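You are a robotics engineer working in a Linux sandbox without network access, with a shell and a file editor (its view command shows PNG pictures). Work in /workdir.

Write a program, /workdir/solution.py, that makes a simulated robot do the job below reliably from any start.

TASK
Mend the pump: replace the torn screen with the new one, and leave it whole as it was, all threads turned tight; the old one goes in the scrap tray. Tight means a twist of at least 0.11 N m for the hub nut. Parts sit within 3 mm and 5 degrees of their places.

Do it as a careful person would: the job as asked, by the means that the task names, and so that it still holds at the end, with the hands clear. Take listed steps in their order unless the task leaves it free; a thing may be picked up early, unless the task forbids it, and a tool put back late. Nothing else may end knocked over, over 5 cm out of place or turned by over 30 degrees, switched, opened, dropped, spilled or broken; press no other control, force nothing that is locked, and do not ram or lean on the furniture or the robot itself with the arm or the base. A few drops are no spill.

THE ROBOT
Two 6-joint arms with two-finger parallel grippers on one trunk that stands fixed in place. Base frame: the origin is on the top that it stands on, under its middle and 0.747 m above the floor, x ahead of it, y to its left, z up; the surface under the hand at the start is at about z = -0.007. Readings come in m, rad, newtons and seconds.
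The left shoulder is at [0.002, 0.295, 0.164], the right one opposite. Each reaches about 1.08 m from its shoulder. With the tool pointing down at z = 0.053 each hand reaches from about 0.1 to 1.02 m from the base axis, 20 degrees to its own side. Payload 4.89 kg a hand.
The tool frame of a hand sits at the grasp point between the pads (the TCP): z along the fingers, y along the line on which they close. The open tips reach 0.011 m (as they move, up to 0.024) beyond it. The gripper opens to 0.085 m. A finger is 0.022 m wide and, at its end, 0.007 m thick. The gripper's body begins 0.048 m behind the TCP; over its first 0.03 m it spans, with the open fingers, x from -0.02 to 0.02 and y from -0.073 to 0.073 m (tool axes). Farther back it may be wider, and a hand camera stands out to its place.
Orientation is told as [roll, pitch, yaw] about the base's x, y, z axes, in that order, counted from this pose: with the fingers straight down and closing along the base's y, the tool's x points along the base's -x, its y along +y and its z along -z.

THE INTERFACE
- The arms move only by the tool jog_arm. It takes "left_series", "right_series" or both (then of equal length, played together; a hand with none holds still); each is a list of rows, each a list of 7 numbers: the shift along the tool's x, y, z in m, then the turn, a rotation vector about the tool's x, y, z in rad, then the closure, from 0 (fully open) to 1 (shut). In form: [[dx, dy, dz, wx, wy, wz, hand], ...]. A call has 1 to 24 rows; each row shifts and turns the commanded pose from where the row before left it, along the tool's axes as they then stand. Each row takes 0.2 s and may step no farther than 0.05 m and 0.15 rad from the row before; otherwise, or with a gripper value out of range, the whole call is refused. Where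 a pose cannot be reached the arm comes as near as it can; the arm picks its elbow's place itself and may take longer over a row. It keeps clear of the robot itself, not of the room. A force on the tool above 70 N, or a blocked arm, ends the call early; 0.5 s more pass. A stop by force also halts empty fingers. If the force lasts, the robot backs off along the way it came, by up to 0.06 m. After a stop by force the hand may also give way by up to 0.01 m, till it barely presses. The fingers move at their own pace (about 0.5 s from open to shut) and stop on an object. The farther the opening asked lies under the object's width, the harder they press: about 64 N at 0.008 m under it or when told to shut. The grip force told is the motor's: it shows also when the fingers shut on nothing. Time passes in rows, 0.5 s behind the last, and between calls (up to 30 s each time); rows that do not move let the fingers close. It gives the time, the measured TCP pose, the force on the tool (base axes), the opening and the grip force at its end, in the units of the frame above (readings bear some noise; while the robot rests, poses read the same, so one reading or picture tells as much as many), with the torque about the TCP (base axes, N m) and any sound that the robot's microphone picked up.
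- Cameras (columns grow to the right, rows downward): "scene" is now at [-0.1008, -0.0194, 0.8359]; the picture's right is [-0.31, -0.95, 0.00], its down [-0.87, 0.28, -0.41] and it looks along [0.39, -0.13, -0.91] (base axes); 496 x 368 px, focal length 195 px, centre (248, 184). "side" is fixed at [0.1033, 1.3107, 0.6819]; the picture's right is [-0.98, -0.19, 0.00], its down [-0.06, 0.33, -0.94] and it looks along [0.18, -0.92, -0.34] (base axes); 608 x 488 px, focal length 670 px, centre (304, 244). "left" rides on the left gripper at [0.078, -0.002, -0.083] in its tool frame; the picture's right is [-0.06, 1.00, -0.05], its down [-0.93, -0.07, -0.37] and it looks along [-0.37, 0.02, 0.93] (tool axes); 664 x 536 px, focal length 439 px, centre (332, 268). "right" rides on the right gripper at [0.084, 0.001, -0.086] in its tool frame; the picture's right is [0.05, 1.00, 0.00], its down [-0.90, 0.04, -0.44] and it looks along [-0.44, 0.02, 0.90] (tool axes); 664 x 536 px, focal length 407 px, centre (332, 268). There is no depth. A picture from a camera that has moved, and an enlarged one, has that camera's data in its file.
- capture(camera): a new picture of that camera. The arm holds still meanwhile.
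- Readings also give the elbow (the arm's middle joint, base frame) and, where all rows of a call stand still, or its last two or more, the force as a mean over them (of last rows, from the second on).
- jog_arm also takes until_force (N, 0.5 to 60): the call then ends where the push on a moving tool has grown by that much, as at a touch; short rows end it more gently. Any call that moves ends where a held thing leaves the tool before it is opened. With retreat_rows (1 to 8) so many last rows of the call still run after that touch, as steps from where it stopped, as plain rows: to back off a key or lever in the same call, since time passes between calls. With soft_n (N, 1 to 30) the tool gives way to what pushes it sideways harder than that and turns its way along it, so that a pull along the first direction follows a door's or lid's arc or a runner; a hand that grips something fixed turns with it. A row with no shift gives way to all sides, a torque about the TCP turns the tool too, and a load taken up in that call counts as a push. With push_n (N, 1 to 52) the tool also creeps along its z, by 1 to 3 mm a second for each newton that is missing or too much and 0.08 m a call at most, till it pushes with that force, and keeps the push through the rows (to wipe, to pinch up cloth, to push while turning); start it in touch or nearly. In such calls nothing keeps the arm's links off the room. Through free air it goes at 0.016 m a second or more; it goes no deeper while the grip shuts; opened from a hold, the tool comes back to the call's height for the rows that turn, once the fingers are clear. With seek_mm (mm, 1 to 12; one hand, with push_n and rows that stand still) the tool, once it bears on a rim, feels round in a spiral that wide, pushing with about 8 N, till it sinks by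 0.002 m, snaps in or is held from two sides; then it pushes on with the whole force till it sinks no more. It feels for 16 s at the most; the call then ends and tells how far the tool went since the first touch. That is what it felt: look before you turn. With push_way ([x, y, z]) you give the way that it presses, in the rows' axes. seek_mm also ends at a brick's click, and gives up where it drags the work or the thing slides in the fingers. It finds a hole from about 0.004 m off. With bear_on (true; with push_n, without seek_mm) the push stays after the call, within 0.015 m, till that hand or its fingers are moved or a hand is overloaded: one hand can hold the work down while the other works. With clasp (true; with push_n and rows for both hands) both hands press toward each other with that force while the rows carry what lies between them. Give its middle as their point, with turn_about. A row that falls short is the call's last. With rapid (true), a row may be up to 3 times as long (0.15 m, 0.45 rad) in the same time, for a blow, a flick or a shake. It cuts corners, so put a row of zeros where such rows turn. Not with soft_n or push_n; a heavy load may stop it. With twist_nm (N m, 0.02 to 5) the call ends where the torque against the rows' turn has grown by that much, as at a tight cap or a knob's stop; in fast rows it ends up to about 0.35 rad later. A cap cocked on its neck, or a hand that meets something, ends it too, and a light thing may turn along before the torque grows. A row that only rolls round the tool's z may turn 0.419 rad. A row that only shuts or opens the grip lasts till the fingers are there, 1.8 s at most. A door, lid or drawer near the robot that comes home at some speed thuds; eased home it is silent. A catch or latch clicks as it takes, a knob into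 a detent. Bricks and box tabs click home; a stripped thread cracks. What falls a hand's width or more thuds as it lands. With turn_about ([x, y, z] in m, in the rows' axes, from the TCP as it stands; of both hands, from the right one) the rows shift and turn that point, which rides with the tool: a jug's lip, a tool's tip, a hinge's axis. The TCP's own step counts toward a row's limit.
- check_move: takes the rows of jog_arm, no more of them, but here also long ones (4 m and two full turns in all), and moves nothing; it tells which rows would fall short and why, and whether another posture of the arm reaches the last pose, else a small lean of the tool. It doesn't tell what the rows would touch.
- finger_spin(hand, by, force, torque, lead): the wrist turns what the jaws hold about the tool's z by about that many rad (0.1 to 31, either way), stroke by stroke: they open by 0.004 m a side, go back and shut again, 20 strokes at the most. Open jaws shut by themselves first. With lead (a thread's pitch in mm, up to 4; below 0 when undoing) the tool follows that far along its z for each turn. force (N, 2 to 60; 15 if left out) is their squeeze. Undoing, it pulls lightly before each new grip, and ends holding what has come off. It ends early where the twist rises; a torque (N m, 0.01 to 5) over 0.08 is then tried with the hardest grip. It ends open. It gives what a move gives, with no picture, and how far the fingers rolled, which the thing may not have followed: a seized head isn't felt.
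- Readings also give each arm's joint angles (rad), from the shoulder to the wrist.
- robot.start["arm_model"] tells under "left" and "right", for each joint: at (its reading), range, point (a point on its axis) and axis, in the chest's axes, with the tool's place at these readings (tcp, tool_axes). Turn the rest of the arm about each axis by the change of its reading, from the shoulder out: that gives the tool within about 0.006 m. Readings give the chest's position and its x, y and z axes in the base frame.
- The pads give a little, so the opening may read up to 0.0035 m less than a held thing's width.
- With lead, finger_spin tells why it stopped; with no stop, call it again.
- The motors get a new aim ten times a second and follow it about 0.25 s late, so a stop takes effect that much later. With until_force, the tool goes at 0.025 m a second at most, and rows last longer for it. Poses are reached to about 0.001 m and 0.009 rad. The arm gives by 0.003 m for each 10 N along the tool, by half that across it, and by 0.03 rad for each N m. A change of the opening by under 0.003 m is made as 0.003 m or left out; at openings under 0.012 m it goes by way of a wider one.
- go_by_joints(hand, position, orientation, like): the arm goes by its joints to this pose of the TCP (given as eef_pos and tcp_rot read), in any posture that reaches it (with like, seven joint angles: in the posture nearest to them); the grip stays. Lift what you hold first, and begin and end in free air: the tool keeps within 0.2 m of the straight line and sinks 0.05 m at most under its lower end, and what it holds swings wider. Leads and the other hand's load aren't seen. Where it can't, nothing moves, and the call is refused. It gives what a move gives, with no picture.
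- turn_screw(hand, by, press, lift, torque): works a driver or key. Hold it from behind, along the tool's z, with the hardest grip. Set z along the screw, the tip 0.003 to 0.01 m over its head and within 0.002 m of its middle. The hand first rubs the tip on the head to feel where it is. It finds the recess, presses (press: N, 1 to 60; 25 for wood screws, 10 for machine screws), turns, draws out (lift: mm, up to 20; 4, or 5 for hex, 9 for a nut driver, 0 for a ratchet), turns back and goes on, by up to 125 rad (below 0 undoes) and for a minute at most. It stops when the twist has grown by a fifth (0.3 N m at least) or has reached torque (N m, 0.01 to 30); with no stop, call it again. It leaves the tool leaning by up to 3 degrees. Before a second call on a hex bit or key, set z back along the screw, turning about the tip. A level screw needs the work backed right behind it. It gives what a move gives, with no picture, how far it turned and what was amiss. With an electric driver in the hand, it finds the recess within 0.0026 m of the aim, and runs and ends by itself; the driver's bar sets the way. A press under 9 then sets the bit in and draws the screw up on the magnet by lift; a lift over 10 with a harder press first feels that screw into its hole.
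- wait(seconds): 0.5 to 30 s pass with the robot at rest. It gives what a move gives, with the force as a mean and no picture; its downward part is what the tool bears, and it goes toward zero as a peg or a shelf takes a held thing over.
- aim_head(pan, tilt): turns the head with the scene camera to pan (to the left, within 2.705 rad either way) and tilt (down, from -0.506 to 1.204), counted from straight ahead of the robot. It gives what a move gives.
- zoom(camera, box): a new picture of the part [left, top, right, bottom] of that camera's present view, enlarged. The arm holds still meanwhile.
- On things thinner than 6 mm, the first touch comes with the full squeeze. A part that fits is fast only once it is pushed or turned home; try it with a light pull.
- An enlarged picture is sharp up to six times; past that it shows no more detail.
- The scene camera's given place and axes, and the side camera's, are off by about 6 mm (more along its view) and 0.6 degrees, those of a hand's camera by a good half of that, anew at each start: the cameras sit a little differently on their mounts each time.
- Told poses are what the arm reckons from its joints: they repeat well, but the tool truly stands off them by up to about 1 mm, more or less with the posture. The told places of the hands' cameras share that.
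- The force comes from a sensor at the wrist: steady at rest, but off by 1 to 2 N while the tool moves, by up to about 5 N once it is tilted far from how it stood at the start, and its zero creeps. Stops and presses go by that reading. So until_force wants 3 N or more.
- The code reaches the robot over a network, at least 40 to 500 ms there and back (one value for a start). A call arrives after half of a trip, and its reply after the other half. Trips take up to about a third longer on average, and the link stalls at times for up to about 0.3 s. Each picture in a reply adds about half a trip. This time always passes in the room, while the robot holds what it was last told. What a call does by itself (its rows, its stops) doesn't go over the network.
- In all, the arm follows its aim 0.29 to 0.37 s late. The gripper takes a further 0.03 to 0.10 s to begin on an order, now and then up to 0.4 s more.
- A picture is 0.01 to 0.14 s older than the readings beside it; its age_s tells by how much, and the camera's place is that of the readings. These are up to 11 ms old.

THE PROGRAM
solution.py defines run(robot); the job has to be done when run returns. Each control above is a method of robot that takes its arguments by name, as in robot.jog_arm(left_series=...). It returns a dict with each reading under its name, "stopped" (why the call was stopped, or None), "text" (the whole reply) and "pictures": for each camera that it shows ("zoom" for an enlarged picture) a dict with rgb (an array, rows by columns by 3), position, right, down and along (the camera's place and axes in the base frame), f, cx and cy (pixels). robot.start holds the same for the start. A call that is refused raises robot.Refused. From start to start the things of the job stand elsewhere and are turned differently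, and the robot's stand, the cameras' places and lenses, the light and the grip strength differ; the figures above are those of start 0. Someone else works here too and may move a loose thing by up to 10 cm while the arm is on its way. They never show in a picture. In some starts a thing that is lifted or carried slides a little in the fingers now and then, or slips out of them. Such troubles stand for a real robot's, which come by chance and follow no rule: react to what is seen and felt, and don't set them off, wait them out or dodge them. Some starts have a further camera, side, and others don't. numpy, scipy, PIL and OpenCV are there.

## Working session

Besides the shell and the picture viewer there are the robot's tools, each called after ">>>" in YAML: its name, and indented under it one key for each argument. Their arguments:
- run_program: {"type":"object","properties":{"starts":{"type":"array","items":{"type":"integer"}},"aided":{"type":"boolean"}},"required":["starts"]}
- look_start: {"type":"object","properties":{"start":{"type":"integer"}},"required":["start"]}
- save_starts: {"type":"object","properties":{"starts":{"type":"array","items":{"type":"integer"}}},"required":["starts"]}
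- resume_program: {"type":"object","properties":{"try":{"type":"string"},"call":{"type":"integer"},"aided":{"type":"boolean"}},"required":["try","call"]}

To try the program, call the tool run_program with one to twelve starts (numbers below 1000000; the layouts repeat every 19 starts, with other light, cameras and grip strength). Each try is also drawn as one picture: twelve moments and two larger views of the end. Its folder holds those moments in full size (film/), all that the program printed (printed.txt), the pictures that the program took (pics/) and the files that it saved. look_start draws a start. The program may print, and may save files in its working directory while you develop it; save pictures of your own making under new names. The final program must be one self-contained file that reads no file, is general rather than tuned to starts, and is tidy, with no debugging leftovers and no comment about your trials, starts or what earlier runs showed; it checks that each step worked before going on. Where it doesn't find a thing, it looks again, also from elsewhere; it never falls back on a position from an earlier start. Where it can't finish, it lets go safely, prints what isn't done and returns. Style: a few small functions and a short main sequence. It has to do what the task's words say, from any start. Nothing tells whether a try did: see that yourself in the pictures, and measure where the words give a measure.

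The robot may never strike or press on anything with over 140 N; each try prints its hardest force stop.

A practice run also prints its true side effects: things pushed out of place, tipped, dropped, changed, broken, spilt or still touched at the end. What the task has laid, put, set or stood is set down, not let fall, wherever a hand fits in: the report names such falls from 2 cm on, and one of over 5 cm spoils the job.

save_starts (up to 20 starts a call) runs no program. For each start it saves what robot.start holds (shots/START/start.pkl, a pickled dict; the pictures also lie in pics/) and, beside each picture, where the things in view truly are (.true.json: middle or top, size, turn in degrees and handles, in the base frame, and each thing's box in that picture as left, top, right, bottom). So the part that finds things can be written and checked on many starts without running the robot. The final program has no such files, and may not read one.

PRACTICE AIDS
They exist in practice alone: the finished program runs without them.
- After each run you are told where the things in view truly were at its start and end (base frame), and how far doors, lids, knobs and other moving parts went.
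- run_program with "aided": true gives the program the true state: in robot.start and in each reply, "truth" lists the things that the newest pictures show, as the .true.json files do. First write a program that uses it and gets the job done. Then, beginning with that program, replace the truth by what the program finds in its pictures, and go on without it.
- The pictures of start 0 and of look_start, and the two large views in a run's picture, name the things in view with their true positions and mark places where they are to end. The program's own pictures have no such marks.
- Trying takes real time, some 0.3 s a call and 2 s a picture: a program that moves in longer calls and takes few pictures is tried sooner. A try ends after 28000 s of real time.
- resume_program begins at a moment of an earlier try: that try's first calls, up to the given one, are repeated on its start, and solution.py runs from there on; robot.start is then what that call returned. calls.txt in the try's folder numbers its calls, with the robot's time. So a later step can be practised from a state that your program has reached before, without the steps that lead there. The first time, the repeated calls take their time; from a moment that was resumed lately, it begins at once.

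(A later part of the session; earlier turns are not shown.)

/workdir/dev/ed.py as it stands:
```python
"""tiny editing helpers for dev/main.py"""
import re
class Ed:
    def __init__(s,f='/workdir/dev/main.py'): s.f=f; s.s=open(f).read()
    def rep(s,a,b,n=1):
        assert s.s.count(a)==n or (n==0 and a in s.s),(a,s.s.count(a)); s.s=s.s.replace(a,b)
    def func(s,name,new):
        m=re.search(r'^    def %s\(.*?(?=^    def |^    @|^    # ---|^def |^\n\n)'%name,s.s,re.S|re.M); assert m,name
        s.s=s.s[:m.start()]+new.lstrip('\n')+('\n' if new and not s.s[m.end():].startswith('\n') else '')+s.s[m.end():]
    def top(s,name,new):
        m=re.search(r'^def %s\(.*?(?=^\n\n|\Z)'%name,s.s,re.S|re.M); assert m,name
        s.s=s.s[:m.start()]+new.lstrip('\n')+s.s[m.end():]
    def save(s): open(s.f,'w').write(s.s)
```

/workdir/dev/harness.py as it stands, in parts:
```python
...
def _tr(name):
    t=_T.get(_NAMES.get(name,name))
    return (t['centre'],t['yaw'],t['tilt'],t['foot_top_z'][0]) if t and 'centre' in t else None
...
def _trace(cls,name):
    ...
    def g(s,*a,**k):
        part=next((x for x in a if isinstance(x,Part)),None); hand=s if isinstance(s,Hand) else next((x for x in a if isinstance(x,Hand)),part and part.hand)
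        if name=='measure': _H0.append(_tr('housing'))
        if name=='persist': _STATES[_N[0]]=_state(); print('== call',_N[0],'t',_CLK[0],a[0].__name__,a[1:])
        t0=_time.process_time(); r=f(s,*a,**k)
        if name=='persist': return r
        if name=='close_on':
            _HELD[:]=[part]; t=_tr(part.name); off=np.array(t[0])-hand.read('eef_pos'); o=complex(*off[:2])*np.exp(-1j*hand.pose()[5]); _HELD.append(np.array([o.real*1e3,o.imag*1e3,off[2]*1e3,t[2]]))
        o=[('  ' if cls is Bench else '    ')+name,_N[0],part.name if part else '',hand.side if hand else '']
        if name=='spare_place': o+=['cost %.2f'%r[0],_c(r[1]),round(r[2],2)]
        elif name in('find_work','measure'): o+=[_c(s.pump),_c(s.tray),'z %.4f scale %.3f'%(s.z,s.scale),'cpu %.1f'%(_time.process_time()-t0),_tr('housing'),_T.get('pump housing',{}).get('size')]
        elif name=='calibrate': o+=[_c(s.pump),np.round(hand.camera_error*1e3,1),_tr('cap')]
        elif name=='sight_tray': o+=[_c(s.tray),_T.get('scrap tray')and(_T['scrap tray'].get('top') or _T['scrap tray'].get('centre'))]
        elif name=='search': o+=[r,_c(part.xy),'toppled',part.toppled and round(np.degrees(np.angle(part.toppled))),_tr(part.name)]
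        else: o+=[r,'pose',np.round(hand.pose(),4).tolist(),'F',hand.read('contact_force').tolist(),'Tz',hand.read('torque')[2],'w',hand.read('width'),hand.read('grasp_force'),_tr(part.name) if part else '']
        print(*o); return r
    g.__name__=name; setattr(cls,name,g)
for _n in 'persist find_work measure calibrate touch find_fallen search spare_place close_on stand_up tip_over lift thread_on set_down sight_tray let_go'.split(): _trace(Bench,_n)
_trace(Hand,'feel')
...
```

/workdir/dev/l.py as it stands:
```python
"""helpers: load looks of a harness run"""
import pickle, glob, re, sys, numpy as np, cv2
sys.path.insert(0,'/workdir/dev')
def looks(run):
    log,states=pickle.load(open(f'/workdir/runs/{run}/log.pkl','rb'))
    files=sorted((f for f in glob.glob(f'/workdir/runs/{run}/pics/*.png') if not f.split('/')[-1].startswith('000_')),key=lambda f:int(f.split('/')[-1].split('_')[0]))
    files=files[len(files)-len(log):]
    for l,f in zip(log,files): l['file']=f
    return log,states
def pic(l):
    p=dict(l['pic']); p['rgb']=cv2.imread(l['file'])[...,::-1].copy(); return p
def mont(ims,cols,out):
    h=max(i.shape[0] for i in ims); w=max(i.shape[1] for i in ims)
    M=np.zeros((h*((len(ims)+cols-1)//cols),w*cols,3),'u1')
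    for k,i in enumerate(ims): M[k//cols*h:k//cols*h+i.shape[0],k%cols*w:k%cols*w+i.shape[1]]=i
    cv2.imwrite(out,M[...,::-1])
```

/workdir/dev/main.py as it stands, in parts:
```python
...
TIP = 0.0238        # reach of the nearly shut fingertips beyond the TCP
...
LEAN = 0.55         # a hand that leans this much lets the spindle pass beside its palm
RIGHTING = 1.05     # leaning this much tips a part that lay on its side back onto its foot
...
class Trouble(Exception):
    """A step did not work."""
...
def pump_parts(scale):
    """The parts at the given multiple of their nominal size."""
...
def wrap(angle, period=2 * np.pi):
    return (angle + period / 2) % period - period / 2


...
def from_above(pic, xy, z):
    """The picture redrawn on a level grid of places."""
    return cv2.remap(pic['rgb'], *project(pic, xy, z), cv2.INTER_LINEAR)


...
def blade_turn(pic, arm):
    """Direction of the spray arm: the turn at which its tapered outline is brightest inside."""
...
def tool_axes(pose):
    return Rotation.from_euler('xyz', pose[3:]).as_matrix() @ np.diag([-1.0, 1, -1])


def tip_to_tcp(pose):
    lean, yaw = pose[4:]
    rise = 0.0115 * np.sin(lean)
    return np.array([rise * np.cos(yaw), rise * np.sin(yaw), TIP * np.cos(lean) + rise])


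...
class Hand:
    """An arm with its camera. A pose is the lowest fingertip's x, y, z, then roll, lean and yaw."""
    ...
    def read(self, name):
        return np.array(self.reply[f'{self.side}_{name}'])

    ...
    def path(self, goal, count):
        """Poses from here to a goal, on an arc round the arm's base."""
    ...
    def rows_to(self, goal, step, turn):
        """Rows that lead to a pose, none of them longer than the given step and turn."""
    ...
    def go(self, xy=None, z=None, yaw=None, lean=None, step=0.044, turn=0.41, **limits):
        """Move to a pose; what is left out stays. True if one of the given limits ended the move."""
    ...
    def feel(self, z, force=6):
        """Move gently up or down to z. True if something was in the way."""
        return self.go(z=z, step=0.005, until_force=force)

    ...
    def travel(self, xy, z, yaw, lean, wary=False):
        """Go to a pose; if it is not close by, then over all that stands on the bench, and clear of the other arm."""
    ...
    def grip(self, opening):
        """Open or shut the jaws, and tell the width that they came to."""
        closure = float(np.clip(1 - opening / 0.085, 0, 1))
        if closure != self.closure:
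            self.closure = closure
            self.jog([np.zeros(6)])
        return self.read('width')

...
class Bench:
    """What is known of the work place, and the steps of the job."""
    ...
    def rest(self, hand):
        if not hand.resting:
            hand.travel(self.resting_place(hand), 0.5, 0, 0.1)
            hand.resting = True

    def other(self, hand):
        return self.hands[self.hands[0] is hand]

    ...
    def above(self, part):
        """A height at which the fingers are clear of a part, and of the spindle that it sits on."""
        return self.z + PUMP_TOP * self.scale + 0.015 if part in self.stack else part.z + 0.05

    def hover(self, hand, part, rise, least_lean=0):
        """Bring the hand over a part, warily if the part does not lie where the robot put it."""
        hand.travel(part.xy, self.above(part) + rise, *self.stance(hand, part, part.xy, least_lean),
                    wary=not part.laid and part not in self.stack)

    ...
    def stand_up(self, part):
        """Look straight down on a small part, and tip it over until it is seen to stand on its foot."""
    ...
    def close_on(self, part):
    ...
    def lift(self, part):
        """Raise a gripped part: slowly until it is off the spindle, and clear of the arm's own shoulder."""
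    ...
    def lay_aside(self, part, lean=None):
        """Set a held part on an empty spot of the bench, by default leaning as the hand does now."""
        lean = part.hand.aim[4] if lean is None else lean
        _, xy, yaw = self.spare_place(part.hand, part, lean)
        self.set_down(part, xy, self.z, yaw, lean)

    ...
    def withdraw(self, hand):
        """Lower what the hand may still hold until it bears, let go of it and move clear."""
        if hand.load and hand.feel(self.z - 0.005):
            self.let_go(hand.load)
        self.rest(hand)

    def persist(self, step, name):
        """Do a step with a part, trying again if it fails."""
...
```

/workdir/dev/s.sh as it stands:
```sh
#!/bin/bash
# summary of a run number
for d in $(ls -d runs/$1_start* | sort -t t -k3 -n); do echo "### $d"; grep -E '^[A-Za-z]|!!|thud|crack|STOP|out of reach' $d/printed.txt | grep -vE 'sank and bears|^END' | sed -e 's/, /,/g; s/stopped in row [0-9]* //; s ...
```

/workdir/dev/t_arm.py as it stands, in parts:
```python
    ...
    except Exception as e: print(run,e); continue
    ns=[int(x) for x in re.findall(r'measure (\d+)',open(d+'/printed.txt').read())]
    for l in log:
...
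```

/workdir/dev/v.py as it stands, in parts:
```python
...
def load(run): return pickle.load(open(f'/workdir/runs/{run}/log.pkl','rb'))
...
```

View /workdir/m.png

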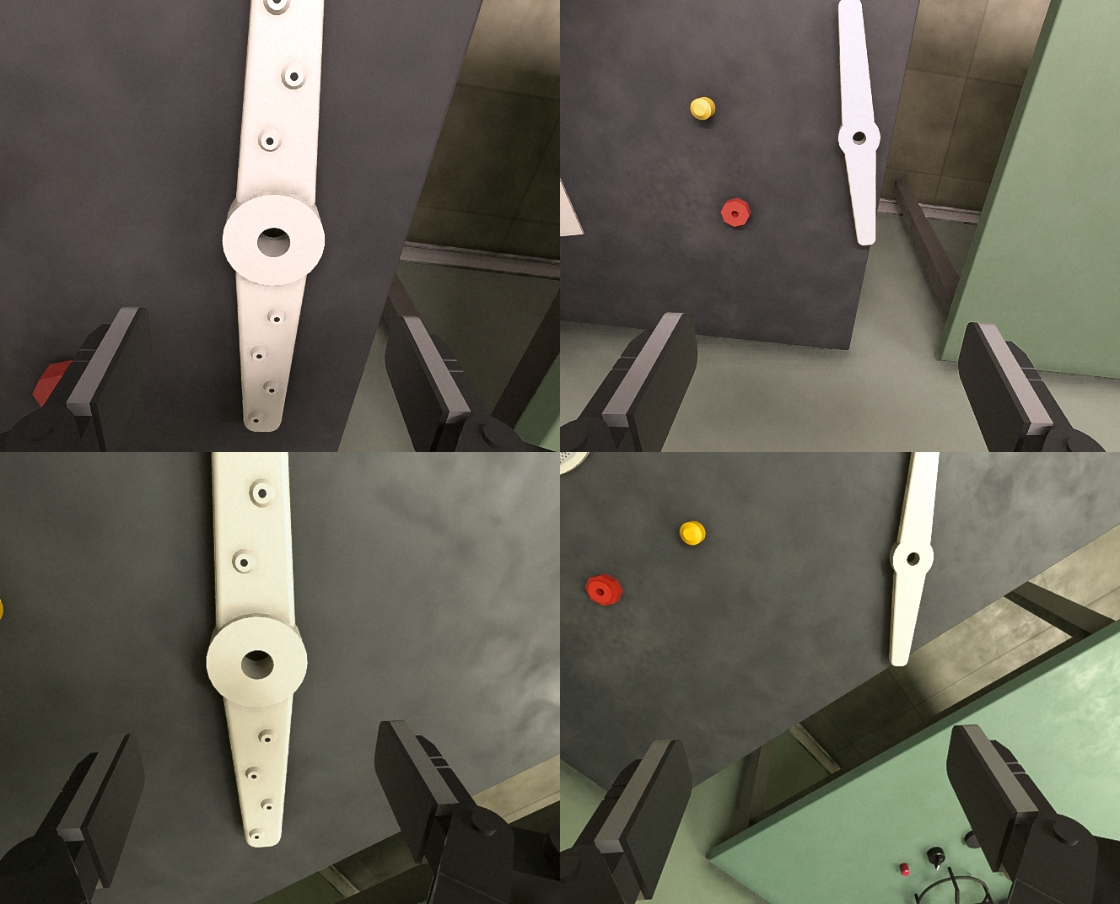

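```bash
cd /workdir && grep -H "^DROPPED.* off " runs/*/printed.txt | sed 's/runs\///; s/\/printed.txt//; s/, /,/g' | cut -c1-120 | head -40; grep -H -A12 "held thing" runs/0[2-4]*/printed.txt | grep -E "(find_fallen|let_go)" | sed -E 's/runs\///; s/\/printed.txt//; s/ (left|right) None.*\(\[/ [/; s/, /,/g' | cut -c1-100 | awk '!s[$1 $4 $5]++' | head -30
```

```text
035_start53:DROPPED ring 0.086 off 0.002 ([0.313,-0.096,0.113],-29.0,0,0.105)
035_start53:DROPPED ring 0.126 off 0.001 ([0.313,-0.096,0.113],-26.0,0,0.105)
035_start53:DROPPED ring 0.053 off 0.002 ([0.313,-0.096,0.113],-37.0,0,0.105)
035_start53:DROPPED ring 0.125 off 0.002 ([0.313,-0.096,0.113],-15.0,0,0.105)
035_start53:DROPPED ring 0.068 off 0.001 ([0.313,-0.096,0.113],-15.0,0,0.105)
035_start53:DROPPED ring 0.078 off 0.002 ([0.313,-0.096,0.113],-7.0,0,0.105)
035_start53:DROPPED ring 0.114 off 0.003 ([0.314,-0.096,0.113],0.0,0,0.105)
035_start53:DROPPED ring 0.077 off 0.002 ([0.314,-0.097,0.113],-2.0,0,0.105)
036_start53:DROPPED cap 0.086 off 0.001 ([0.314,-0.096,0.174],-67.0,0,0.163)
036_start53:DROPPED cap 0.126 off 0.001 ([0.313,-0.096,0.174],-77.0,0,0.163)
036_start53:DROPPED cap 0.053 off 0.001 ([0.313,-0.096,0.174],-76.0,0,0.163)
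036_start53:DROPPED cap 0.125 off 0.001 ([0.314,-0.096,0.174],-73.0,0,0.163)
036_start53:DROPPED cap 0.068 off 0.000 ([0.314,-0.096,0.174],-69.0,0,0.163)
036_start53:DROPPED cap 0.078 off 0.001 ([0.313,-0.096,0.174],-76.0,0,0.163)
036_start53:DROPPED cap 0.114 off 0.001 ([0.314,-0.096,0.174],-74.0,0,0.163)
036_start53:DROPPED cap 0.077 off 0.000 ([0.314,-0.096,0.174],-63.0,0,0.163)
037_start53:DROPPED nut 0.086 off 0.036 ([0.316,-0.133,0.147],-135.0,170,0.134)
038_start53:DROPPED nut 0.086 off 0.001 ([0.313,-0.096,0.157],156.0,0,0.149)
039_start53:DROPPED nut 0.086 off 0.138 ([0.441,-0.046,0.024],-132.0,157,0.008)
039_start53:DROPPED nut 0.053 off 0.047 ([0.359,-0.097,0.085],-5.0,63,0.06)
022_start20-  let_go 162 nut [0.368,0.349,0.006],62.0,0,-0.002)
022_start20-  let_go 176 nut [0.371,0.37,0.006],59.0,0,-0.002)
022_start20-  let_go 191 spray arm [0.276,0.005,0.129],129.0,0,0.119)
027_start34-  let_go 277 new screen [0.3,-0.335,0.009],57.0,0,-0.001)
027_start37-  let_go 192 spray arm [0.253,0.061,0.114],-67.0,0,0.105)
027_start43-  let_go 328 ring [0.352,-0.122,0.012],-130.0,90,-0.008)
029_start43-  let_go 329 ring [0.313,-0.158,0.005],-2.0,180,-0.002)
030_start43-  let_go 368 ring [0.352,-0.129,0.005],-92.0,0,-0.002)
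034_start41-  let_go 331 guard [0.166,-0.163,0.009],27.0,0,0.0)
034_start41-  let_go 405 ring [0.459,-0.08,0.006],-123.0,0,0.0)
034_start46-  let_go 315 new screen [0.423,0.08,0.068],12.0,0,0.058)
034_start50-  let_go 295 new screen [0.402,0.304,0.005],-40.0,0,-0.004)
034_start51-  let_go 286 new screen [0.068,-0.124,0.002],-3.0,0,-0.007)
040_start54-  let_go 198 spray arm [0.421,-0.4,0.001],-177.0,0,-0.009)
040_start54-  let_go 318 torn screen [0.243,0.115,0.062],-162.0,0,0.053)
040_start55-  let_go 326 guard [0.377,0.415,0.009],0.0,168,-0.018)
042_start54-  let_go 463 spray arm [0.42,-0.402,0.001],-179.0,0,-0.009)
044_start63-  let_go 373 spray arm [0.388,0.445,0.004],-41.0,0,-0.005)
046_start81-  let_go 196 spray arm [0.288,0.062,0.116],-83.0,0,0.107)
```

```bash
cd /workdir && python3 - <<'E'
import sys; sys.path.insert(0,'dev')
from ed import Ed
e=Ed()
e.rep('''def grip_turn(pic, part):''','''def shows_nozzles(pic, arm):
    """True if there are dark holes along the spray arm, as on its upper side."""
    blade = arm.reach * np.arange(0.25, 0.85, 0.004)[:, None] + 1j * np.arange(-0.011, 0.011, 0.0005)
    tone = from_above(pic, arm.xy + np.r_[-blade[::-1], blade] * np.exp(1j * arm.turn), arm.z + arm.height).max(-1)
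    return (tone < 0.7 * ndimage.grey_closing(tone, 11, mode='constant')).sum() > 40


def grip_turn(pic, part):''')
e.rep("Rotation.from_euler('xyz', pose[3:]).as_matrix()","Rotation.from_euler('yxz', pose[[4, 3, 5]]).as_matrix()")
e.rep('''        pose = np.r_[self.read('eef_pos'), self.read('tcp_rot')]
        heading = -self.sign * self.read('joint angles')[0]
        pose[5] = heading + wrap(pose[5] - heading)
''','''        lean, roll, yaw = Rotation.from_euler('xyz', self.read('tcp_rot')).as_euler('yxz')
        heading = -self.sign * self.read('joint angles')[0]
        pose = np.r_[self.read('eef_pos'), roll, lean, heading + wrap(yaw - heading)]
''')
e.rep('''        hand.travel(part.xy, self.above(part), yaws[choice], taking[choice], wary=True)
''','''        hand.grip(part.width + 0.016)
        hand.travel(part.xy, self.above(part), yaws[choice], taking[choice], wary=True)
''')
e.rep('''    def sight(self, hand, part):
        """Bring the open hand over a part and measure where it is and how it is turned."""''','''    def turn_over(self, arm):
        """Right the upturned spray arm: the hands meet tip to tip, each with one half of its hub."""
        giver, taker = arm.hand, self.other(arm.hand)
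        arm.z += arm.height / 2 - arm.grip
        self.hover(giver, arm, 0)
        self.close_on(arm)
        lean, meeting, apart = giver.aim[4], 0.34, 1j * giver.sign
        self.lift(arm)
        taker.grip(arm.width + 0.02)
        try:
            for hand, aside, skew in ((giver, 0.012, lean), (taker, -0.07, 0)):
                hand.travel(meeting + aside * apart, 0.5, hand.sign * np.pi / 2, LEAN * (hand is taker))
                hand.go(z=0.44, lean=np.pi / 2 + skew, turn=0.07)
            taker.go(meeting - 0.012 * apart, step=0.005, until_force=6)
            if abs(taker.grip(0) - arm.width) > 0.0035:
                raise Trouble('the other hand missed the hub')
            arm.hand, taker.load, giver.load = taker, arm, None
        finally:
            idle = self.other(arm.hand)
            idle.grip(arm.width + 0.02)
            idle.go(meeting + 0.17j * idle.sign)
            self.rest(idle)
        self.lay_aside(arm, 0)

    def sight(self, hand, part):
        """Bring the open hand over a part, measure where it is and how it is turned, and give the picture."""''')
e.rep('''part.folds and grip_turn(pic, part))
                return
''','''part.folds and grip_turn(pic, part))
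                return pic
''')
e.rep('''        if part.small and part not in self.stack:
            self.stand_up(part)
''','''        if part not in self.stack:
            if part.small:
                self.stand_up(part)
            elif part.name == 'spray arm' and not shows_nozzles(self.sight(hand, part), part):
                self.turn_over(part)
''')
e.save()
E
sed -i "s/stand_up tip_over lift/stand_up tip_over turn_over lift/; s/if name=='close_on':/if name=='close_on' and _tr(part.name):/" dev/harness.py
awk 'length>120{print FILENAME": "FNR": "length}' dev/main.py
cat > dev/t_noz.py <<'E'
import sys,glob,json; sys.path.insert(0,'dev')
from l import *; from main import *
def cnt(pic,arm):
    blade = arm.reach * np.arange(0.25, 0.85, 0.004)[:, None] + 1j * np.arange(-0.011, 0.011, 0.0005)
    tone = from_above(pic, arm.xy + np.r_[-blade[::-1], blade] * np.exp(1j * arm.turn), arm.z + arm.height).max(-1)
    return (tone < 0.7 * ndimage.grey_closing(tone, 11, mode='constant')).sum()
R=[]
for d in sorted(glob.glob('runs/0[34][046]_start*')):
    try: log,_=looks(d.split('/')[1])
    except Exception as e: continue
    for l in log:
        for name,near,z,span,s,xy,sc in l.get('m',[]):
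            if name=='spray arm' and span==0.025 and z<0.05 and s>0.45 and abs(near-xy)<0.006:
                a=pump_parts(sc)[name]; a.xy,a.z=xy,z; p=pic(l); a.turn=blade_turn(p,a); R.append(int(cnt(p,a)))
print(sorted(R))
E
python3 dev/t_noz.py; grep -h "== call" runs/046_start81/printed.txt | sed -n '3,4p;10,11p'
```

```text
[116, 128, 151, 173, 179, 193, 206, 212, 227, 231, 232, 236, 240, 244, 248, 249, 263, 263, 277, 281, 282, 284, 287, 293, 295, 296, 297, 304, 309, 316, 334, 335, 350, 352, 353, 364, 370, 375, 379, 388, 400, 417, 445]
== call 181 t 294.5 take_off ('spray arm',)
== call 215 t 346.6 take_off ('ring',)
== call 379 t 616.0 refit ('spray arm',)
== call 404 t 652.0 screw_on ('nut',)
```

```bash
cd /workdir && python3 - <<'E'
import sys; sys.path.insert(0,'dev')
from ed import Ed
e=Ed()
e.func('turn_over','''
    def hand_over(self, part):
        """Pass a part to the other hand: the hands meet tip to tip, each with one half of its hub."""
        giver, taker, meeting = part.hand, self.other(part.hand), 0.34
        taker.grip(part.width + 0.02)
        try:
            for hand, aside in ((giver, 0.012j), (taker, 0.08j)):
                hand.travel(meeting + hand.sign * aside, 0.44, hand.sign * np.pi / 2, LEAN)
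                hand.go(lean=np.pi / 2, turn=0.07)
            taker.go(meeting + taker.sign * 0.012j, step=0.005, until_force=6)
            if abs(taker.grip(0) - part.width) > 0.0035:
                raise Trouble('the other hand missed the hub')
            part.hand, taker.load, giver.load = taker, part, None
        finally:
            idle = self.other(part.hand)
            idle.grip(part.width + 0.02)
            idle.go(meeting + idle.sign * 0.17j)
            self.rest(idle)

    def turn_over(self, arm):
        """See that the spray arm lies nozzles up; if not, let the other hand take it from below."""
        for _ in range(3):
            if shows_nozzles(self.sight(arm.hand, arm), arm):
                return
            self.hover(arm.hand, arm, 0)
            lean = arm.hand.aim[4]
            self.close_on(arm, arm.height / 2 - arm.grip)
            self.lift(arm)
            if not lean:
                self.hand_over(arm)
            self.lay_aside(arm, lean)
        raise Trouble('the spray arm lies upside down')
''')
e.rep('''    def close_on(self, part):
        hand = part.hand
''','''    def close_on(self, part, higher=0):
        hand, level = part.hand, part.z + part.grip + higher
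''')
e.rep("if hand.feel(part.z + part.grip) and hand.aim[2] > part.z + part.grip + 0.003:","if hand.feel(level) and hand.aim[2] > level + 0.003:")
e.save()
E
cat > dev/x_flip.py <<'E'
_sn=shows_nozzles; _first=[1]
def shows_nozzles(p,a):
    r=_sn(p,a); print('Nozzles',r,_tr('spray arm'))
    return False if _first and _first.pop() else r
_g=Hand.go
def _go(s,*a,**k):
    r=_g(s,*a,**k)
    if s.aim[2]>0.4: print('   go',_N[0],s.side,r,np.round(s.pose()-s.goal,3).tolist(),s.read('joint angles').round(2).tolist(),s.read('contact_force').tolist(),_tr('spray arm'))
    return r
Hand.go=_go
def _test(b):
    b.turn_over(b.parts['spray arm']); _HELD.clear()
    b.persist(b.refit,'spray arm')
    for h in b.hands: b.withdraw(h)
E
python3 dev/mk.py 046_start81 215 1 dev/x_flip.py
```

```text
(no output)
```

>>> resume_program:
  try: "046_start81"
  call: 215
  aided: true

```text
start 81: the program ran to its end; ended at 372 s after 15 calls; force stops 0; side effects: wash arm is still touched; picture: runs/052_start81/film.png
truly, at the start (base frame, m): pump housing middle [0.289, 0.062, 0.076], turned -82.0 degrees; new screen middle [0.262, 0.293, 0.007], turned 145.0 degrees; filter guard middle [0.288, 0.062, 0.084], turned -82.0 degrees; spray arm middle [0.288, 0.062, 0.116], turned -82.0 degrees; hub nut middle [0.288, 0.062, 0.134], turned 9.0 degrees; spindle cap middle [0.288, 0.062, 0.154], turned -82.0 degrees; torn screen middle [0.288, 0.062, 0.066], turned -82.0 degrees; scrap tray top [0.181, -0.212, 0.002], turned -90.0 degrees; soda can middle [0.562, 0.424, 0.059], turned 76.0 degrees; leaflet middle [0.526, 0.04, 0.125], turned -80.0 degrees; honey jar middle [0.322, 0.482, 0.046], turned 118.0 degrees
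truly, at the end (base frame, m): pump housing middle [0.289, 0.062, 0.076], turned -82.0 degrees; new screen middle [0.262, 0.293, 0.007], turned 145.0 degrees; filter guard middle [0.288, 0.062, 0.084], turned -82.0 degrees; bearing ring middle [0.288, 0.062, 0.1], turned -82.0 degrees; spray arm middle [0.341, -0.001, 0.45], turned 89.0 degrees; hub nut middle [0.369, -0.19, 0.005], turned 149.0 degrees; spindle cap middle [0.511, 0.57, 0.008], turned -24.0 degrees; torn screen middle [0.288, 0.062, 0.066], turned -82.0 degrees; scrap tray top [0.181, -0.212, 0.002], turned -90.0 degrees; leaflet middle [0.526, 0.04, 0.125], turned -80.0 degrees
```

```bash
cd /workdir && sed 's/, /,/g' runs/052_start81/printed.txt | grep -vE '^    feel|lift|let_go|turn spray' | cut -c1-200 | head -60
```

```text
     match 219 spray arm span 0.025 score 0.64 (0.3708,-0.3208) err mm (-0.2-0.8j) dz -0.7
Nozzles True ([0.371,-0.32,0.008],-142.0,0,-0.002)
  close_on 223 spray arm right None pose [0.3712,-0.3203,0.0068,0.005,0.002,0.658] F [1.1,-0.1,1.3] Tz 0.0 w 0.0436 76.3 ([0.371,-0.32,0.008],-142.0,0,-0.002)
   !! SLID 227 spray arm [-12.1,-1.0,2.4,31.0] tcp z 0.4662
   go 227 right False [0.001,-0.0,-0.0,-0.008,0.001,0.005] [0.43,-0.26,0.0,1.64,1.62,1.07,2.06] [1.4,-0.7,-1.7] ([0.34,-0.006,0.446],90.0,31,0.371)
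   | 228 right hand out of reach,approached as far as the arm can: row 15 (row 15: the arm can't take that pose from this posture; short by 0.001 m and 0.052 rad)
   !! SLID 228 spray arm [-10.6,-0.6,18.4,56.0] tcp z 0.4518
   go 229 left False [0.002,-0.001,0.001,0.002,0.003,0.003] [0.34,-0.16,0.0,1.22,0.96,1.54,0.34] [0.9,-0.3,0.8] ([0.341,-0.001,0.45],89.0,87,0.322)
   go 230 left False [0.002,-0.0,0.0,-0.003,0.006,0.003] [0.04,-0.07,0.0,1.14,0.96,1.56,0.04] [0.2,-0.8,0.5] ([0.341,-0.001,0.45],89.0,87,0.322)
CRASH Trouble('the right hand cannot reach its goal') ['run:1152','_run:1172','_test:1186','g:1125','turn_over:708','hand_over:687','_go:1181','go:355','jog:327','balk:307']
FINAL housing moved 0.0 mm 0 deg; cap(554,-145.9,58,0) nut(264,-128.3,-129,0) spray arm(82,215.3,171,87) guard(1,0.0,0,0) new screen(233,-58.4,-133,0)
END t 371.9
                                                                                                                                                                                                        
```

```bash
cd /workdir && python3 - <<'E'
import pickle,glob,numpy as np
s=pickle.load(open(sorted(glob.glob('shots/*/start.pkl'))[0],'rb'))
m=s['arm_model']['right']
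for k in('at','range'): print(k,m[k])
E
cat > dev/x_meet.py <<'E'
def _run(robot):
    b=Bench(robot)
    for h in b.hands: b.rest(h)
    for h in b.hands:
        for x,z in ((0.34,0.44),(0.3,0.44),(0.27,0.44),(0.24,0.44),(0.27,0.52)):
            try: h.travel(x+h.sign*0.012j,z,h.sign*np.pi/2,LEAN)
            except Trouble as t: print('T',t); continue
            g=h.aim.copy(); g[4]=np.pi/2+0.1
            r=robot.check_move(**{h.side+'_series':[[*map(float,r),0.] for r in h.rows_to(g,0.04,0.07)]})
            print('Meet',h.side,x,z,r['text'][:260].replace('\n',' | '))
        h.resting=False; b.rest(h)
E
python3 dev/mk.py dev/x_meet.py
```

```text
at [-0.22707, -0.12147, 0.0, 1.66557, 1.54479, 1.57062, -0.22794]
range [[-2.96706, 2.96706], [-1.65806, 1.95477], [0.0, 0.0], [0.03491, 2.86234], [-1.15192, 4.76475], [-2.96706, 2.96706], [-3.05433, 3.05433]]
```

>>> run_program:
  starts: [81]
  aided: true

```text
start 81: the program ran to its end; ended at 23 s after 22 calls; force stops 0; side effects: none; picture: runs/053_start81/film.png
truly, at the start (base frame, m): pump housing middle [0.289, 0.062, 0.076], turned -82.0 degrees; new screen middle [0.262, 0.293, 0.007], turned 145.0 degrees; filter guard middle [0.288, 0.062, 0.084], turned -82.0 degrees; spray arm middle [0.288, 0.062, 0.116], turned -82.0 degrees; hub nut middle [0.288, 0.062, 0.134], turned 9.0 degrees; spindle cap middle [0.288, 0.062, 0.154], turned -82.0 degrees; torn screen middle [0.288, 0.062, 0.066], turned -82.0 degrees; scrap tray top [0.181, -0.212, 0.002], turned -90.0 degrees; soda can middle [0.562, 0.424, 0.059], turned 76.0 degrees; leaflet middle [0.526, 0.04, 0.125], turned -80.0 degrees; honey jar middle [0.322, 0.482, 0.046], turned 118.0 degrees
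truly, at the end (base frame, m): pump housing middle [0.289, 0.062, 0.076], turned -82.0 degrees; new screen middle [0.262, 0.293, 0.007], turned 145.0 degrees; filter guard middle [0.288, 0.062, 0.084], turned -82.0 degrees; spray arm middle [0.288, 0.062, 0.116], turned -82.0 degrees; hub nut middle [0.288, 0.062, 0.134], turned 9.0 degrees; spindle cap middle [0.288, 0.062, 0.154], turned -82.0 degrees; torn screen middle [0.288, 0.062, 0.066], turned -82.0 degrees; scrap tray top [0.181, -0.212, 0.002], turned -90.0 degrees
```

```bash
cd /workdir && grep -v '^ *$' runs/053_start81/printed.txt | cut -c1-290 | head -14
```

```text
Meet left 0.34 0.44 every row is in reach
Meet left 0.3 0.44 every row is in reach
Meet left 0.27 0.44 every row is in reach
Meet left 0.24 0.44 every row is in reach
Meet left 0.27 0.52 every row is in reach
Meet right 0.34 0.44 every row is in reach
Meet right 0.3 0.44 every row is in reach
Meet right 0.27 0.44 every row is in reach
Meet right 0.24 0.44 every row is in reach
Meet right 0.27 0.52 every row is in reach
FINAL ? list index out of range
END t 22.8
```

```bash
cd /workdir && cat > dev/x_meet.py <<'E'
def _run(robot):
    b=Bench(robot)
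    for h in b.hands: b.rest(h)
    for h in b.hands:
        for x,z,t in ((0.34,0.44,0.03),(0.3,0.44,0.07),(0.27,0.44,0.07),(0.27,0.44,0.045),(0.24,0.44,0.07)):
            try:
                h.travel(x+h.sign*0.012j,z,h.sign*np.pi/2,LEAN); h.go(lean=np.pi/2,turn=t)
            except Trouble as e: print('T',e)
            print('Meet',h.side,x,z,t,np.round(h.pose()-h.goal,3).tolist(),h.read('joint angles').round(2).tolist())
        h.resting=False; b.rest(h)
E
python3 dev/mk.py dev/x_meet.py
```

```text
(no output)
```

>>> run_program:
  starts: [81]
  aided: true

```text
start 81: the program ran to its end; ended at 27 s after 11 calls; force stops 0; side effects: none; picture: runs/054_start81/film.png
truly, at the start (base frame, m): pump housing middle [0.289, 0.062, 0.076], turned -82.0 degrees; new screen middle [0.262, 0.293, 0.007], turned 145.0 degrees; filter guard middle [0.288, 0.062, 0.084], turned -82.0 degrees; spray arm middle [0.288, 0.062, 0.116], turned -82.0 degrees; hub nut middle [0.288, 0.062, 0.134], turned 9.0 degrees; spindle cap middle [0.288, 0.062, 0.154], turned -82.0 degrees; torn screen middle [0.288, 0.062, 0.066], turned -82.0 degrees; scrap tray top [0.181, -0.212, 0.002], turned -90.0 degrees; soda can middle [0.562, 0.424, 0.059], turned 76.0 degrees; leaflet middle [0.526, 0.04, 0.125], turned -80.0 degrees; honey jar middle [0.322, 0.482, 0.046], turned 118.0 degrees
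truly, at the end (base frame, m): pump housing middle [0.289, 0.062, 0.076], turned -82.0 degrees; new screen middle [0.262, 0.293, 0.007], turned 145.0 degrees; filter guard middle [0.288, 0.062, 0.084], turned -82.0 degrees; spray arm middle [0.288, 0.062, 0.116], turned -82.0 degrees; hub nut middle [0.288, 0.062, 0.134], turned 9.0 degrees; spindle cap middle [0.288, 0.062, 0.154], turned -82.0 degrees; torn screen middle [0.288, 0.062, 0.066], turned -82.0 degrees; scrap tray top [0.181, -0.212, 0.002], turned -90.0 degrees
```

```bash
cd /workdir && grep -v '^ *$' runs/054_start81/printed.txt | sed 's/, /,/g; s/approached as far as the arm can//' | cut -c1-200 | head -30
```

```text
Meet left 0.34 0.44 0.03 [-0.0,-0.0,-0.001,0.001,-0.009,0.006] [0.07,-0.09,0.0,2.3,3.66,0.08,3.03]
   | 6 left hand out of reach,: row 1 (row 1: the arm can't take that pose from this posture; short by 0.005 m and 0.105 rad)
T the left hand cannot reach its goal
Meet left 0.3 0.44 0.07 [0.039,-0.0,-0.0,-0.0,0.997,0.002] [0.07,-0.16,0.0,2.33,3.42,0.08,2.82]
   | 7 left hand out of reach,: row 1 (row 1: the arm can't take that pose from this posture; short by 0.008 m and 0.105 rad)
T the left hand cannot reach its goal
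Meet left 0.27 0.44 0.07 [0.068,-0.001,-0.001,-0.0,0.98,-0.002] [0.08,-0.22,0.0,2.34,3.18,0.08,2.64]
Meet left 0.27 0.44 0.045 [0.0,0.0,-0.0,0.001,-0.007,0.001] [0.09,-0.26,0.0,2.43,3.67,0.1,3.07]
   | 10 left hand out of reach,: row 1 (row 1: the arm can't take that pose from this posture; short by 0.004 m and 0.105 rad)
T the left hand cannot reach its goal
Meet left 0.24 0.44 0.07 [0.03,0.0,0.001,0.001,0.998,-0.001] [0.09,-0.32,0.0,2.45,3.45,0.1,2.9]
   | 11 left hand out of reach,: row 1 (row 1: the arm can't take that pose from this posture; short by 0.02 m and 0.122 rad)
CRASH Trouble('the left hand cannot reach its goal') ['run:1152','_run:1171','rest:446','travel:380','go:355','jog:327','balk:307']
FINAL ? list index out of range
END t 26.9
```

```bash
cd /workdir && python3 - <<'E'
import sys; sys.path.insert(0,'dev')
from ed import Ed
e=Ed()
e.rep("CELL = 0.01\n","MEETING = np.array([0.39, 0, 0.47])  # where the hands pass a part between them\nCELL = 0.01\n")
e.rep('''    def grip(self, opening):''','''    def meet(self, gap, yaw, lean, **limits):
        """Point the fingers at the hands' meeting place, from the given distance."""
        pose = np.r_[MEETING, 0, lean, self.sign * yaw]
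        x, y, z = MEETING - tip_to_tcp(pose) - (TIP + gap) * tool_axes(pose)[:, 2]
        self.go(complex(x, y), z, pose[5], lean, turn=0.04, **limits)

    def grip(self, opening):''')
e.func('hand_over','''
    def hand_over(self, part):
        """Pass a part tip to tip to the other hand, on a slanting line so that neither wrist is straight."""
        giver, taker = part.hand, self.other(part.hand)
        facing = {giver: (1.07, 1.85), taker: (np.pi - 1.07, np.pi - 1.85)}
        taker.grip(part.width + 0.02)
        giver.travel(complex(*MEETING[:2]), MEETING[2], giver.sign * facing[giver][0], LEAN)
        try:
            giver.meet(0, *facing[giver])
            taker.meet(0.07, *facing[taker])
            taker.meet(0, *facing[taker], step=0.005, until_force=6)
            if abs(taker.grip(0) - part.width) > 0.0035:
                raise Trouble('the other hand missed the hub')
            part.hand, taker.load, giver.load = taker, part, None
        finally:
            idle = self.other(part.hand)
            idle.grip(part.width + 0.02)
            idle.meet(0.08, *facing[idle])
            idle.meet(0.12, facing[idle][0], RIGHTING)
            self.rest(idle)
            part.hand.go(lean=LEAN, turn=0.04)
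''')
e.save()
E
python3 dev/mk.py 046_start81 215 1 dev/x_flip.py
```

```text
(no output)
```

>>> resume_program:
  try: "046_start81"
  call: 215
  aided: true

```text
start 81: the program ran to its end; ended at 474 s after 50 calls; force stops 0; side effects: wash arm is still touched; picture: runs/055_start81/film.png
truly, at the start (base frame, m): pump housing middle [0.289, 0.062, 0.076], turned -82.0 degrees; new screen middle [0.262, 0.293, 0.007], turned 145.0 degrees; filter guard middle [0.288, 0.062, 0.084], turned -82.0 degrees; spray arm middle [0.288, 0.062, 0.116], turned -82.0 degrees; hub nut middle [0.288, 0.062, 0.134], turned 9.0 degrees; spindle cap middle [0.288, 0.062, 0.154], turned -82.0 degrees; torn screen middle [0.288, 0.062, 0.066], turned -82.0 degrees; scrap tray top [0.181, -0.212, 0.002], turned -90.0 degrees; soda can middle [0.562, 0.424, 0.059], turned 76.0 degrees; leaflet middle [0.526, 0.04, 0.125], turned -80.0 degrees; honey jar middle [0.322, 0.482, 0.046], turned 118.0 degrees
truly, at the end (base frame, m): pump housing middle [0.289, 0.062, 0.076], turned -82.0 degrees; new screen middle [0.262, 0.293, 0.007], turned 145.0 degrees; filter guard middle [0.288, 0.062, 0.084], turned -82.0 degrees; bearing ring middle [0.288, 0.062, 0.1], turned -82.0 degrees; spray arm middle [0.377, 0.005, 0.469], turned -124.0 degrees; hub nut middle [0.369, -0.19, 0.005], turned 149.0 degrees; spindle cap middle [0.511, 0.57, 0.008], turned -24.0 degrees; torn screen middle [0.288, 0.062, 0.066], turned -82.0 degrees; scrap tray top [0.181, -0.212, 0.002], turned -90.0 degrees; leaflet middle [0.526, 0.04, 0.125], turned -80.0 degrees
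```

```bash
cd /workdir && sed 's/, /,/g' runs/055_start81/printed.txt | grep -vE '^    feel|lift|let_go|turn spray|SLID' | cut -c1-200 | head -50
```

```text
     match 219 spray arm span 0.025 score 0.64 (0.3708,-0.3208) err mm (-0.2-0.8j) dz -0.7
Nozzles True ([0.371,-0.32,0.008],-142.0,0,-0.002)
  close_on 223 spray arm right None pose [0.3709,-0.3202,0.0066,0.005,0.002,0.658] F [0.6,0.1,-0.1] Tz 0.01 w 0.0436 75.9 ([0.371,-0.32,0.008],-142.0,0,-0.002)
   go 227 right False [-0.0,0.0,0.0,-0.004,0.003,0.005] [0.38,0.02,0.0,1.24,1.18,1.02,1.43] [1.5,-1.0,-1.3] ([0.387,0.005,0.477],119.0,32,0.401)
   go 229 right False [0.001,-0.001,-0.0,-0.004,0.001,0.002] [0.13,0.37,0.0,1.42,-0.45,0.46,-0.62] [3.5,-1.9,-1.8] ([0.391,-0.001,0.469],-61.0,106,0.343)
   go 232 left False [0.002,-0.0,0.001,0.007,0.001,0.003] [0.02,-0.66,0.0,2.29,2.68,0.58,2.7] [1.2,0.7,-0.8] ([0.391,-0.001,0.469],-61.0,106,0.343)
   go 233 left False [0.002,-0.0,0.002,0.007,-0.001,0.004] [0.27,-0.39,0.0,2.23,3.02,0.81,2.87] [1.1,0.8,-0.2] ([0.391,-0.001,0.469],-61.0,106,0.343)
   go 236 right False [0.001,-0.001,-0.001,-0.002,0.009,-0.002] [-0.01,0.39,0.0,1.44,-0.29,0.58,-0.47] [3.7,-1.9,-0.9] ([0.392,-0.001,0.469],-61.0,106,0.342)
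   go 237 right False [0.002,-0.001,-0.001,-0.002,0.001,0.005] [-0.01,0.12,0.0,1.09,0.49,0.72,0.71] [2.1,-1.0,-0.8] ([0.392,-0.001,0.469],-61.0,106,0.342)
   go 238 right False [0.002,-0.0,-0.002,0.004,0.007,0.005] [0.04,-0.07,0.0,1.15,0.97,1.56,0.03] [0.6,-0.4,-0.3] ([0.392,-0.001,0.468],-61.0,106,0.342)
   go 239 left False [0.002,0.0,0.001,0.01,-0.002,0.003] [0.49,-0.25,0.0,1.63,1.86,1.28,2.64] [0.6,-0.2,-0.4] ([0.387,0.008,0.464],-65.0,149,0.389)
  spare_place 239 spray arm left cost 2.91 (0.3600,0.3500) -0.58
  set_down 245 spray arm left None pose [0.3601,0.3496,0.0481,-0.004,-0.0,-0.581] F [0.6,-0.4,0.2] Tz -0.03 w 0.0596 0.1 ([0.365,0.348,0.008],144.0,180,-0.002)
     match 248 spray arm span 0.025 score 0.52 (0.3642,0.3483) err mm (-0.8+0.3j) dz -0.7
Nozzles False ([0.365,0.348,0.008],144.0,180,-0.002)
  close_on 253 spray arm left None pose [0.3647,0.3485,0.0062,0.003,0.005,-0.634] F [0.2,-0.6,1.5] Tz 0.0 w 0.0436 76.6 ([0.366,0.349,0.008],143.0,180,-0.002)
   go 256 left False [-0.001,-0.001,-0.001,0.003,-0.004,-0.004] [0.39,0.02,0.0,1.24,1.19,1.03,1.44] [1.1,0.3,-0.3] ([0.387,-0.004,0.475],-124.0,149,0.4)
   !! PRESS 258 hardest press of base,trunk or arm so far: 79 N [('left',[0.3841,0.0186,0.4684],[-3.075,1.332,-2.009],[0.136,0.314,0.0,1.445,-0.403,0.436,-0.564]),('right',[0.4437,-0.2699,0.5227],[0.0
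   | STOP 258 stopped in row 9 (left hand): the arm was blocked (forearm on something outside); the commanded pose is now the measured one
   go 261 right False [0.001,-0.0,-0.001,-0.007,0.005,0.003] [-0.04,-0.71,0.0,2.3,2.59,0.53,2.65] [2.0,-1.8,-1.0] ([0.373,-0.001,0.473],84.0,77,0.344)
   go 262 right False [0.001,-0.001,-0.001,-0.011,0.0,0.008] [-0.06,-0.74,0.0,1.99,1.88,0.66,2.33] [1.6,-1.3,-0.8] ([0.373,-0.001,0.473],84.0,77,0.344)
   go 263 right False [0.002,-0.0,-0.002,0.007,0.006,-0.001] [0.04,-0.07,0.0,1.15,0.97,1.56,0.03] [0.7,0.5,-0.1] ([0.373,-0.001,0.473],84.0,77,0.344)
   go 265 left False [0.001,0.0,-0.0,-0.003,0.003,-0.002] [0.37,-0.03,0.0,1.3,1.2,1.02,1.42] [1.2,0.1,-1.0] ([0.377,0.005,0.469],-124.0,149,0.393)
CRASH Trouble('stopped in row 9 (left hand): the arm was blocked (forearm on something outside); the commanded pose is now the measured one') ['run:1162','_run:1182','_test:1196','g:1135','turn_over:7
FINAL housing moved 0.0 mm 0 deg; cap(554,-145.9,58,0) nut(264,-128.3,-129,0) spray arm(105,286.3,-42,149) guard(1,0.0,0,0) new screen(233,-58.4,-133,0)
END t 473.5
                                                                                                                                                                                                        
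```

```bash
cd /workdir && sed -i 's/MEETING = np.array(\[0.39, 0, 0.47\])  #/MEETING = np.array([0.35, 0, 0.6])  #/' dev/main.py && python3 dev/mk.py 046_start81 215 1 dev/x_flip.py
```

```text
(no output)
```

>>> resume_program:
  try: "046_start81"
  call: 215
  aided: true

```text
start 81: the program ran to its end; ended at 556 s after 105 calls; force stops 0; side effects: none; picture: runs/056_start81/film.png
truly, at the start (base frame, m): pump housing middle [0.289, 0.062, 0.076], turned -82.0 degrees; new screen middle [0.262, 0.293, 0.007], turned 145.0 degrees; filter guard middle [0.288, 0.062, 0.084], turned -82.0 degrees; spray arm middle [0.288, 0.062, 0.116], turned -82.0 degrees; hub nut middle [0.288, 0.062, 0.134], turned 9.0 degrees; spindle cap middle [0.288, 0.062, 0.154], turned -82.0 degrees; torn screen middle [0.288, 0.062, 0.066], turned -82.0 degrees; scrap tray top [0.181, -0.212, 0.002], turned -90.0 degrees; soda can middle [0.562, 0.424, 0.059], turned 76.0 degrees; leaflet middle [0.526, 0.04, 0.125], turned -80.0 degrees; honey jar middle [0.322, 0.482, 0.046], turned 118.0 degrees
truly, at the end (base frame, m): pump housing middle [0.289, 0.062, 0.076], turned -82.0 degrees; new screen middle [0.262, 0.293, 0.007], turned 145.0 degrees; filter guard middle [0.288, 0.062, 0.084], turned -82.0 degrees; bearing ring middle [0.288, 0.062, 0.1], turned -82.0 degrees; spray arm middle [0.288, 0.061, 0.116], turned -82.0 degrees; hub nut middle [0.369, -0.19, 0.005], turned 149.0 degrees; spindle cap middle [0.511, 0.57, 0.008], turned -24.0 degrees; torn screen middle [0.288, 0.062, 0.066], turned -82.0 degrees; scrap tray top [0.181, -0.212, 0.002], turned -90.0 degrees
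```

```bash
cd /workdir && dev/s.sh 056 200 | grep -v SLID; grep -E "^   go" runs/056_start81/printed.txt | sed 's/, /,/g' | cut -c1-130 | head -9
```

```text
### runs/056_start81
Nozzles True ([0.371,-0.32,0.008],-142.0,0,-0.002)
Nozzles False ([0.365,0.348,0.008],146.0,180,-0.002)
Nozzles True ([0.371,-0.319,0.008],-141.0,0,-0.002)
FINAL housing moved 0.0 mm 0 deg; cap(554,-145.9,58,0) nut(264,-128.3,-129,0) spray arm(1,0.3,0,0) ring(1,-0.3,0,0) guard(1,0.0,0,0) new screen(233,-58.4,-133,0)
   go 228 right False [0.001,0.001,-0.001,-0.002,0.0,-0.004] [0.42,0.11,0.0,0.77,0.83,1.02,1.48] [1.5,-0.8,-1.8] ([0.349,0.006,0.6
   go 230 right False [0.002,0.001,-0.001,0.004,0.002,-0.006] [0.15,0.26,0.0,1.24,-0.77,0.44,-0.65] [3.3,-1.9,-1.7] ([0.352,0.0,0.
   go 233 left False [0.003,-0.0,0.002,0.002,-0.003,0.006] [0.03,-0.72,0.0,1.97,2.3,0.6,2.7] [1.1,1.0,-0.7] ([0.352,0.0,0.598],-64
   go 234 left False [0.003,-0.0,0.001,0.001,-0.003,0.005] [0.32,-0.5,0.0,1.96,2.65,0.86,2.89] [1.0,0.4,-0.5] ([0.352,0.0,0.598],-
   go 237 right False [0.002,0.0,-0.001,0.003,0.002,-0.006] [-0.01,0.26,0.0,1.28,-0.57,0.57,-0.47] [3.3,-1.7,-1.1] ([0.352,0.0,0.5
   go 238 right False [0.001,0.0,-0.001,0.0,0.004,-0.007] [-0.02,0.22,0.0,0.56,0.08,0.71,0.72] [2.6,-1.3,-1.1] ([0.352,0.0,0.598],
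   go 239 right False [0.0,0.0,-0.002,0.001,0.003,-0.007] [0.04,-0.08,0.0,1.15,0.97,1.56,0.04] [0.5,0.2,0.0] ([0.352,0.0,0.598],-6
   go 240 left False [0.002,0.0,0.001,0.004,-0.004,0.005] [0.55,-0.2,0.0,1.24,1.53,1.31,2.69] [0.8,0.1,-0.8] ([0.348,0.008,0.594],
   go 257 left False [0.001,-0.002,-0.001,0.01,-0.005,0.001] [0.42,0.12,0.0,0.75,0.82,1.03,1.48] [1.1,-0.3,-0.6] ([0.348,-0.007,0.
```

```bash
cd /workdir && python3 - <<'E'
import sys; sys.path.insert(0,'dev')
from ed import Ed
e=Ed()
a="elif part.name == 'spray arm' and not shows_nozzles(self.sight(hand, part), part):"
if a in e.s: e.rep(a,"elif part.name == 'spray arm':")
e.save()
E
awk 'length>120{print FILENAME": "FNR": "length}' dev/main.py; sed -n 1,40p dev/main.py; sed -n '/    def recover/,/steps of the job/p' dev/main.py; cp dev/main.py dev/main_057.py; cp dev/main.py solution.py; python3 -c "import solution; print('ok')"; wc -l solution.py; grep -c -i "truth\|pickle\|harness" solution.py
```

```text
"""Mend the pump: strip it, scrap the torn screen, fit the new one and build the pump up again.

Places on the bench are complex numbers x + iy. The hands are steered by their fingertips.
"""
from contextlib import suppress
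from dataclasses import dataclass
from itertools import cycle

import cv2
import numpy as np
from scipy import ndimage, signal
from scipy.spatial.transform import Rotation

TIP = 0.0238        # reach of the nearly shut fingertips beyond the TCP
WRIST = 0.27        # from the fingertips back to the wrist
AHEAD = 0.53        # on its way the wrist swings no farther ahead, as there may be a wall
LEAN = 0.55         # a hand that leans this much lets the spindle pass beside its palm
RIGHTING = 1.05     # leaning this much tips a part that lay on its side back onto its foot
TRAVEL = 0.31       # fingertip height for crossing the bench
PUMP_TOP = 0.165    # nominal height of the whole pump
SPINDLE_TOP = 0.154
TRAY_SIDE, TRAY_FLOOR = 0.185, 0.004
PITCH = 0.0012      # of the nut's thread
STROKE = 1.5 * np.pi
TIGHT = 0.2         # N m, with a margin over the 0.11 asked for
SHIFTS = (0, 0.28j, -0.07, -0.12)   # of the viewpoints over the bench: ahead, and (imaginary) outward
MEETING = np.array([0.35, 0, 0.6])  # where the hands pass a part between them
CELL = 0.01
GRID = np.arange(-0.1, 0.9, CELL)[:, None] + 1j * np.arange(-0.9, 0.9, CELL)


class Trouble(Exception):
    """A step did not work."""


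class Missing(Exception):
    """A thing is not to be seen from anywhere."""


@dataclass(eq=False)
    def recover(self, part):
        """After a failed step: put the part down if it is still held, else find where it fell, and right it."""
        hand = part.hand
        if hand.holds(part) and part not in self.stack:
            hand.go(z=TRAVEL, step=0.01)
            self.lay_aside(part)
        elif hand.load is part:
            self.let_go(part)
            if part not in self.stack:
                self.find_fallen(part)
        if part not in self.stack:
            if part.small:
                self.stand_up(part)
            elif part.name == 'spray arm':
                self.turn_over(part)

    def withdraw(self, hand):
        """Lower what the hand may still hold until it bears, let go of it and move clear."""
        if hand.load and hand.feel(self.z - 0.005):
            self.let_go(hand.load)
        self.rest(hand)

    def persist(self, step, name):
        """Do a step with a part, trying again if it fails."""
        part = self.parts[name]
        for attempt in range(7):
            try:
                if attempt:
                    self.recover(part)
                return step(part)
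            except Trouble as trouble:
                print(f'{name}: {trouble}')
        self.recover(part)
        raise Trouble(f'every try with the {name} failed')

    # ------------------------------------------------------------ steps of the job
ok
1061 solution.py
0
```

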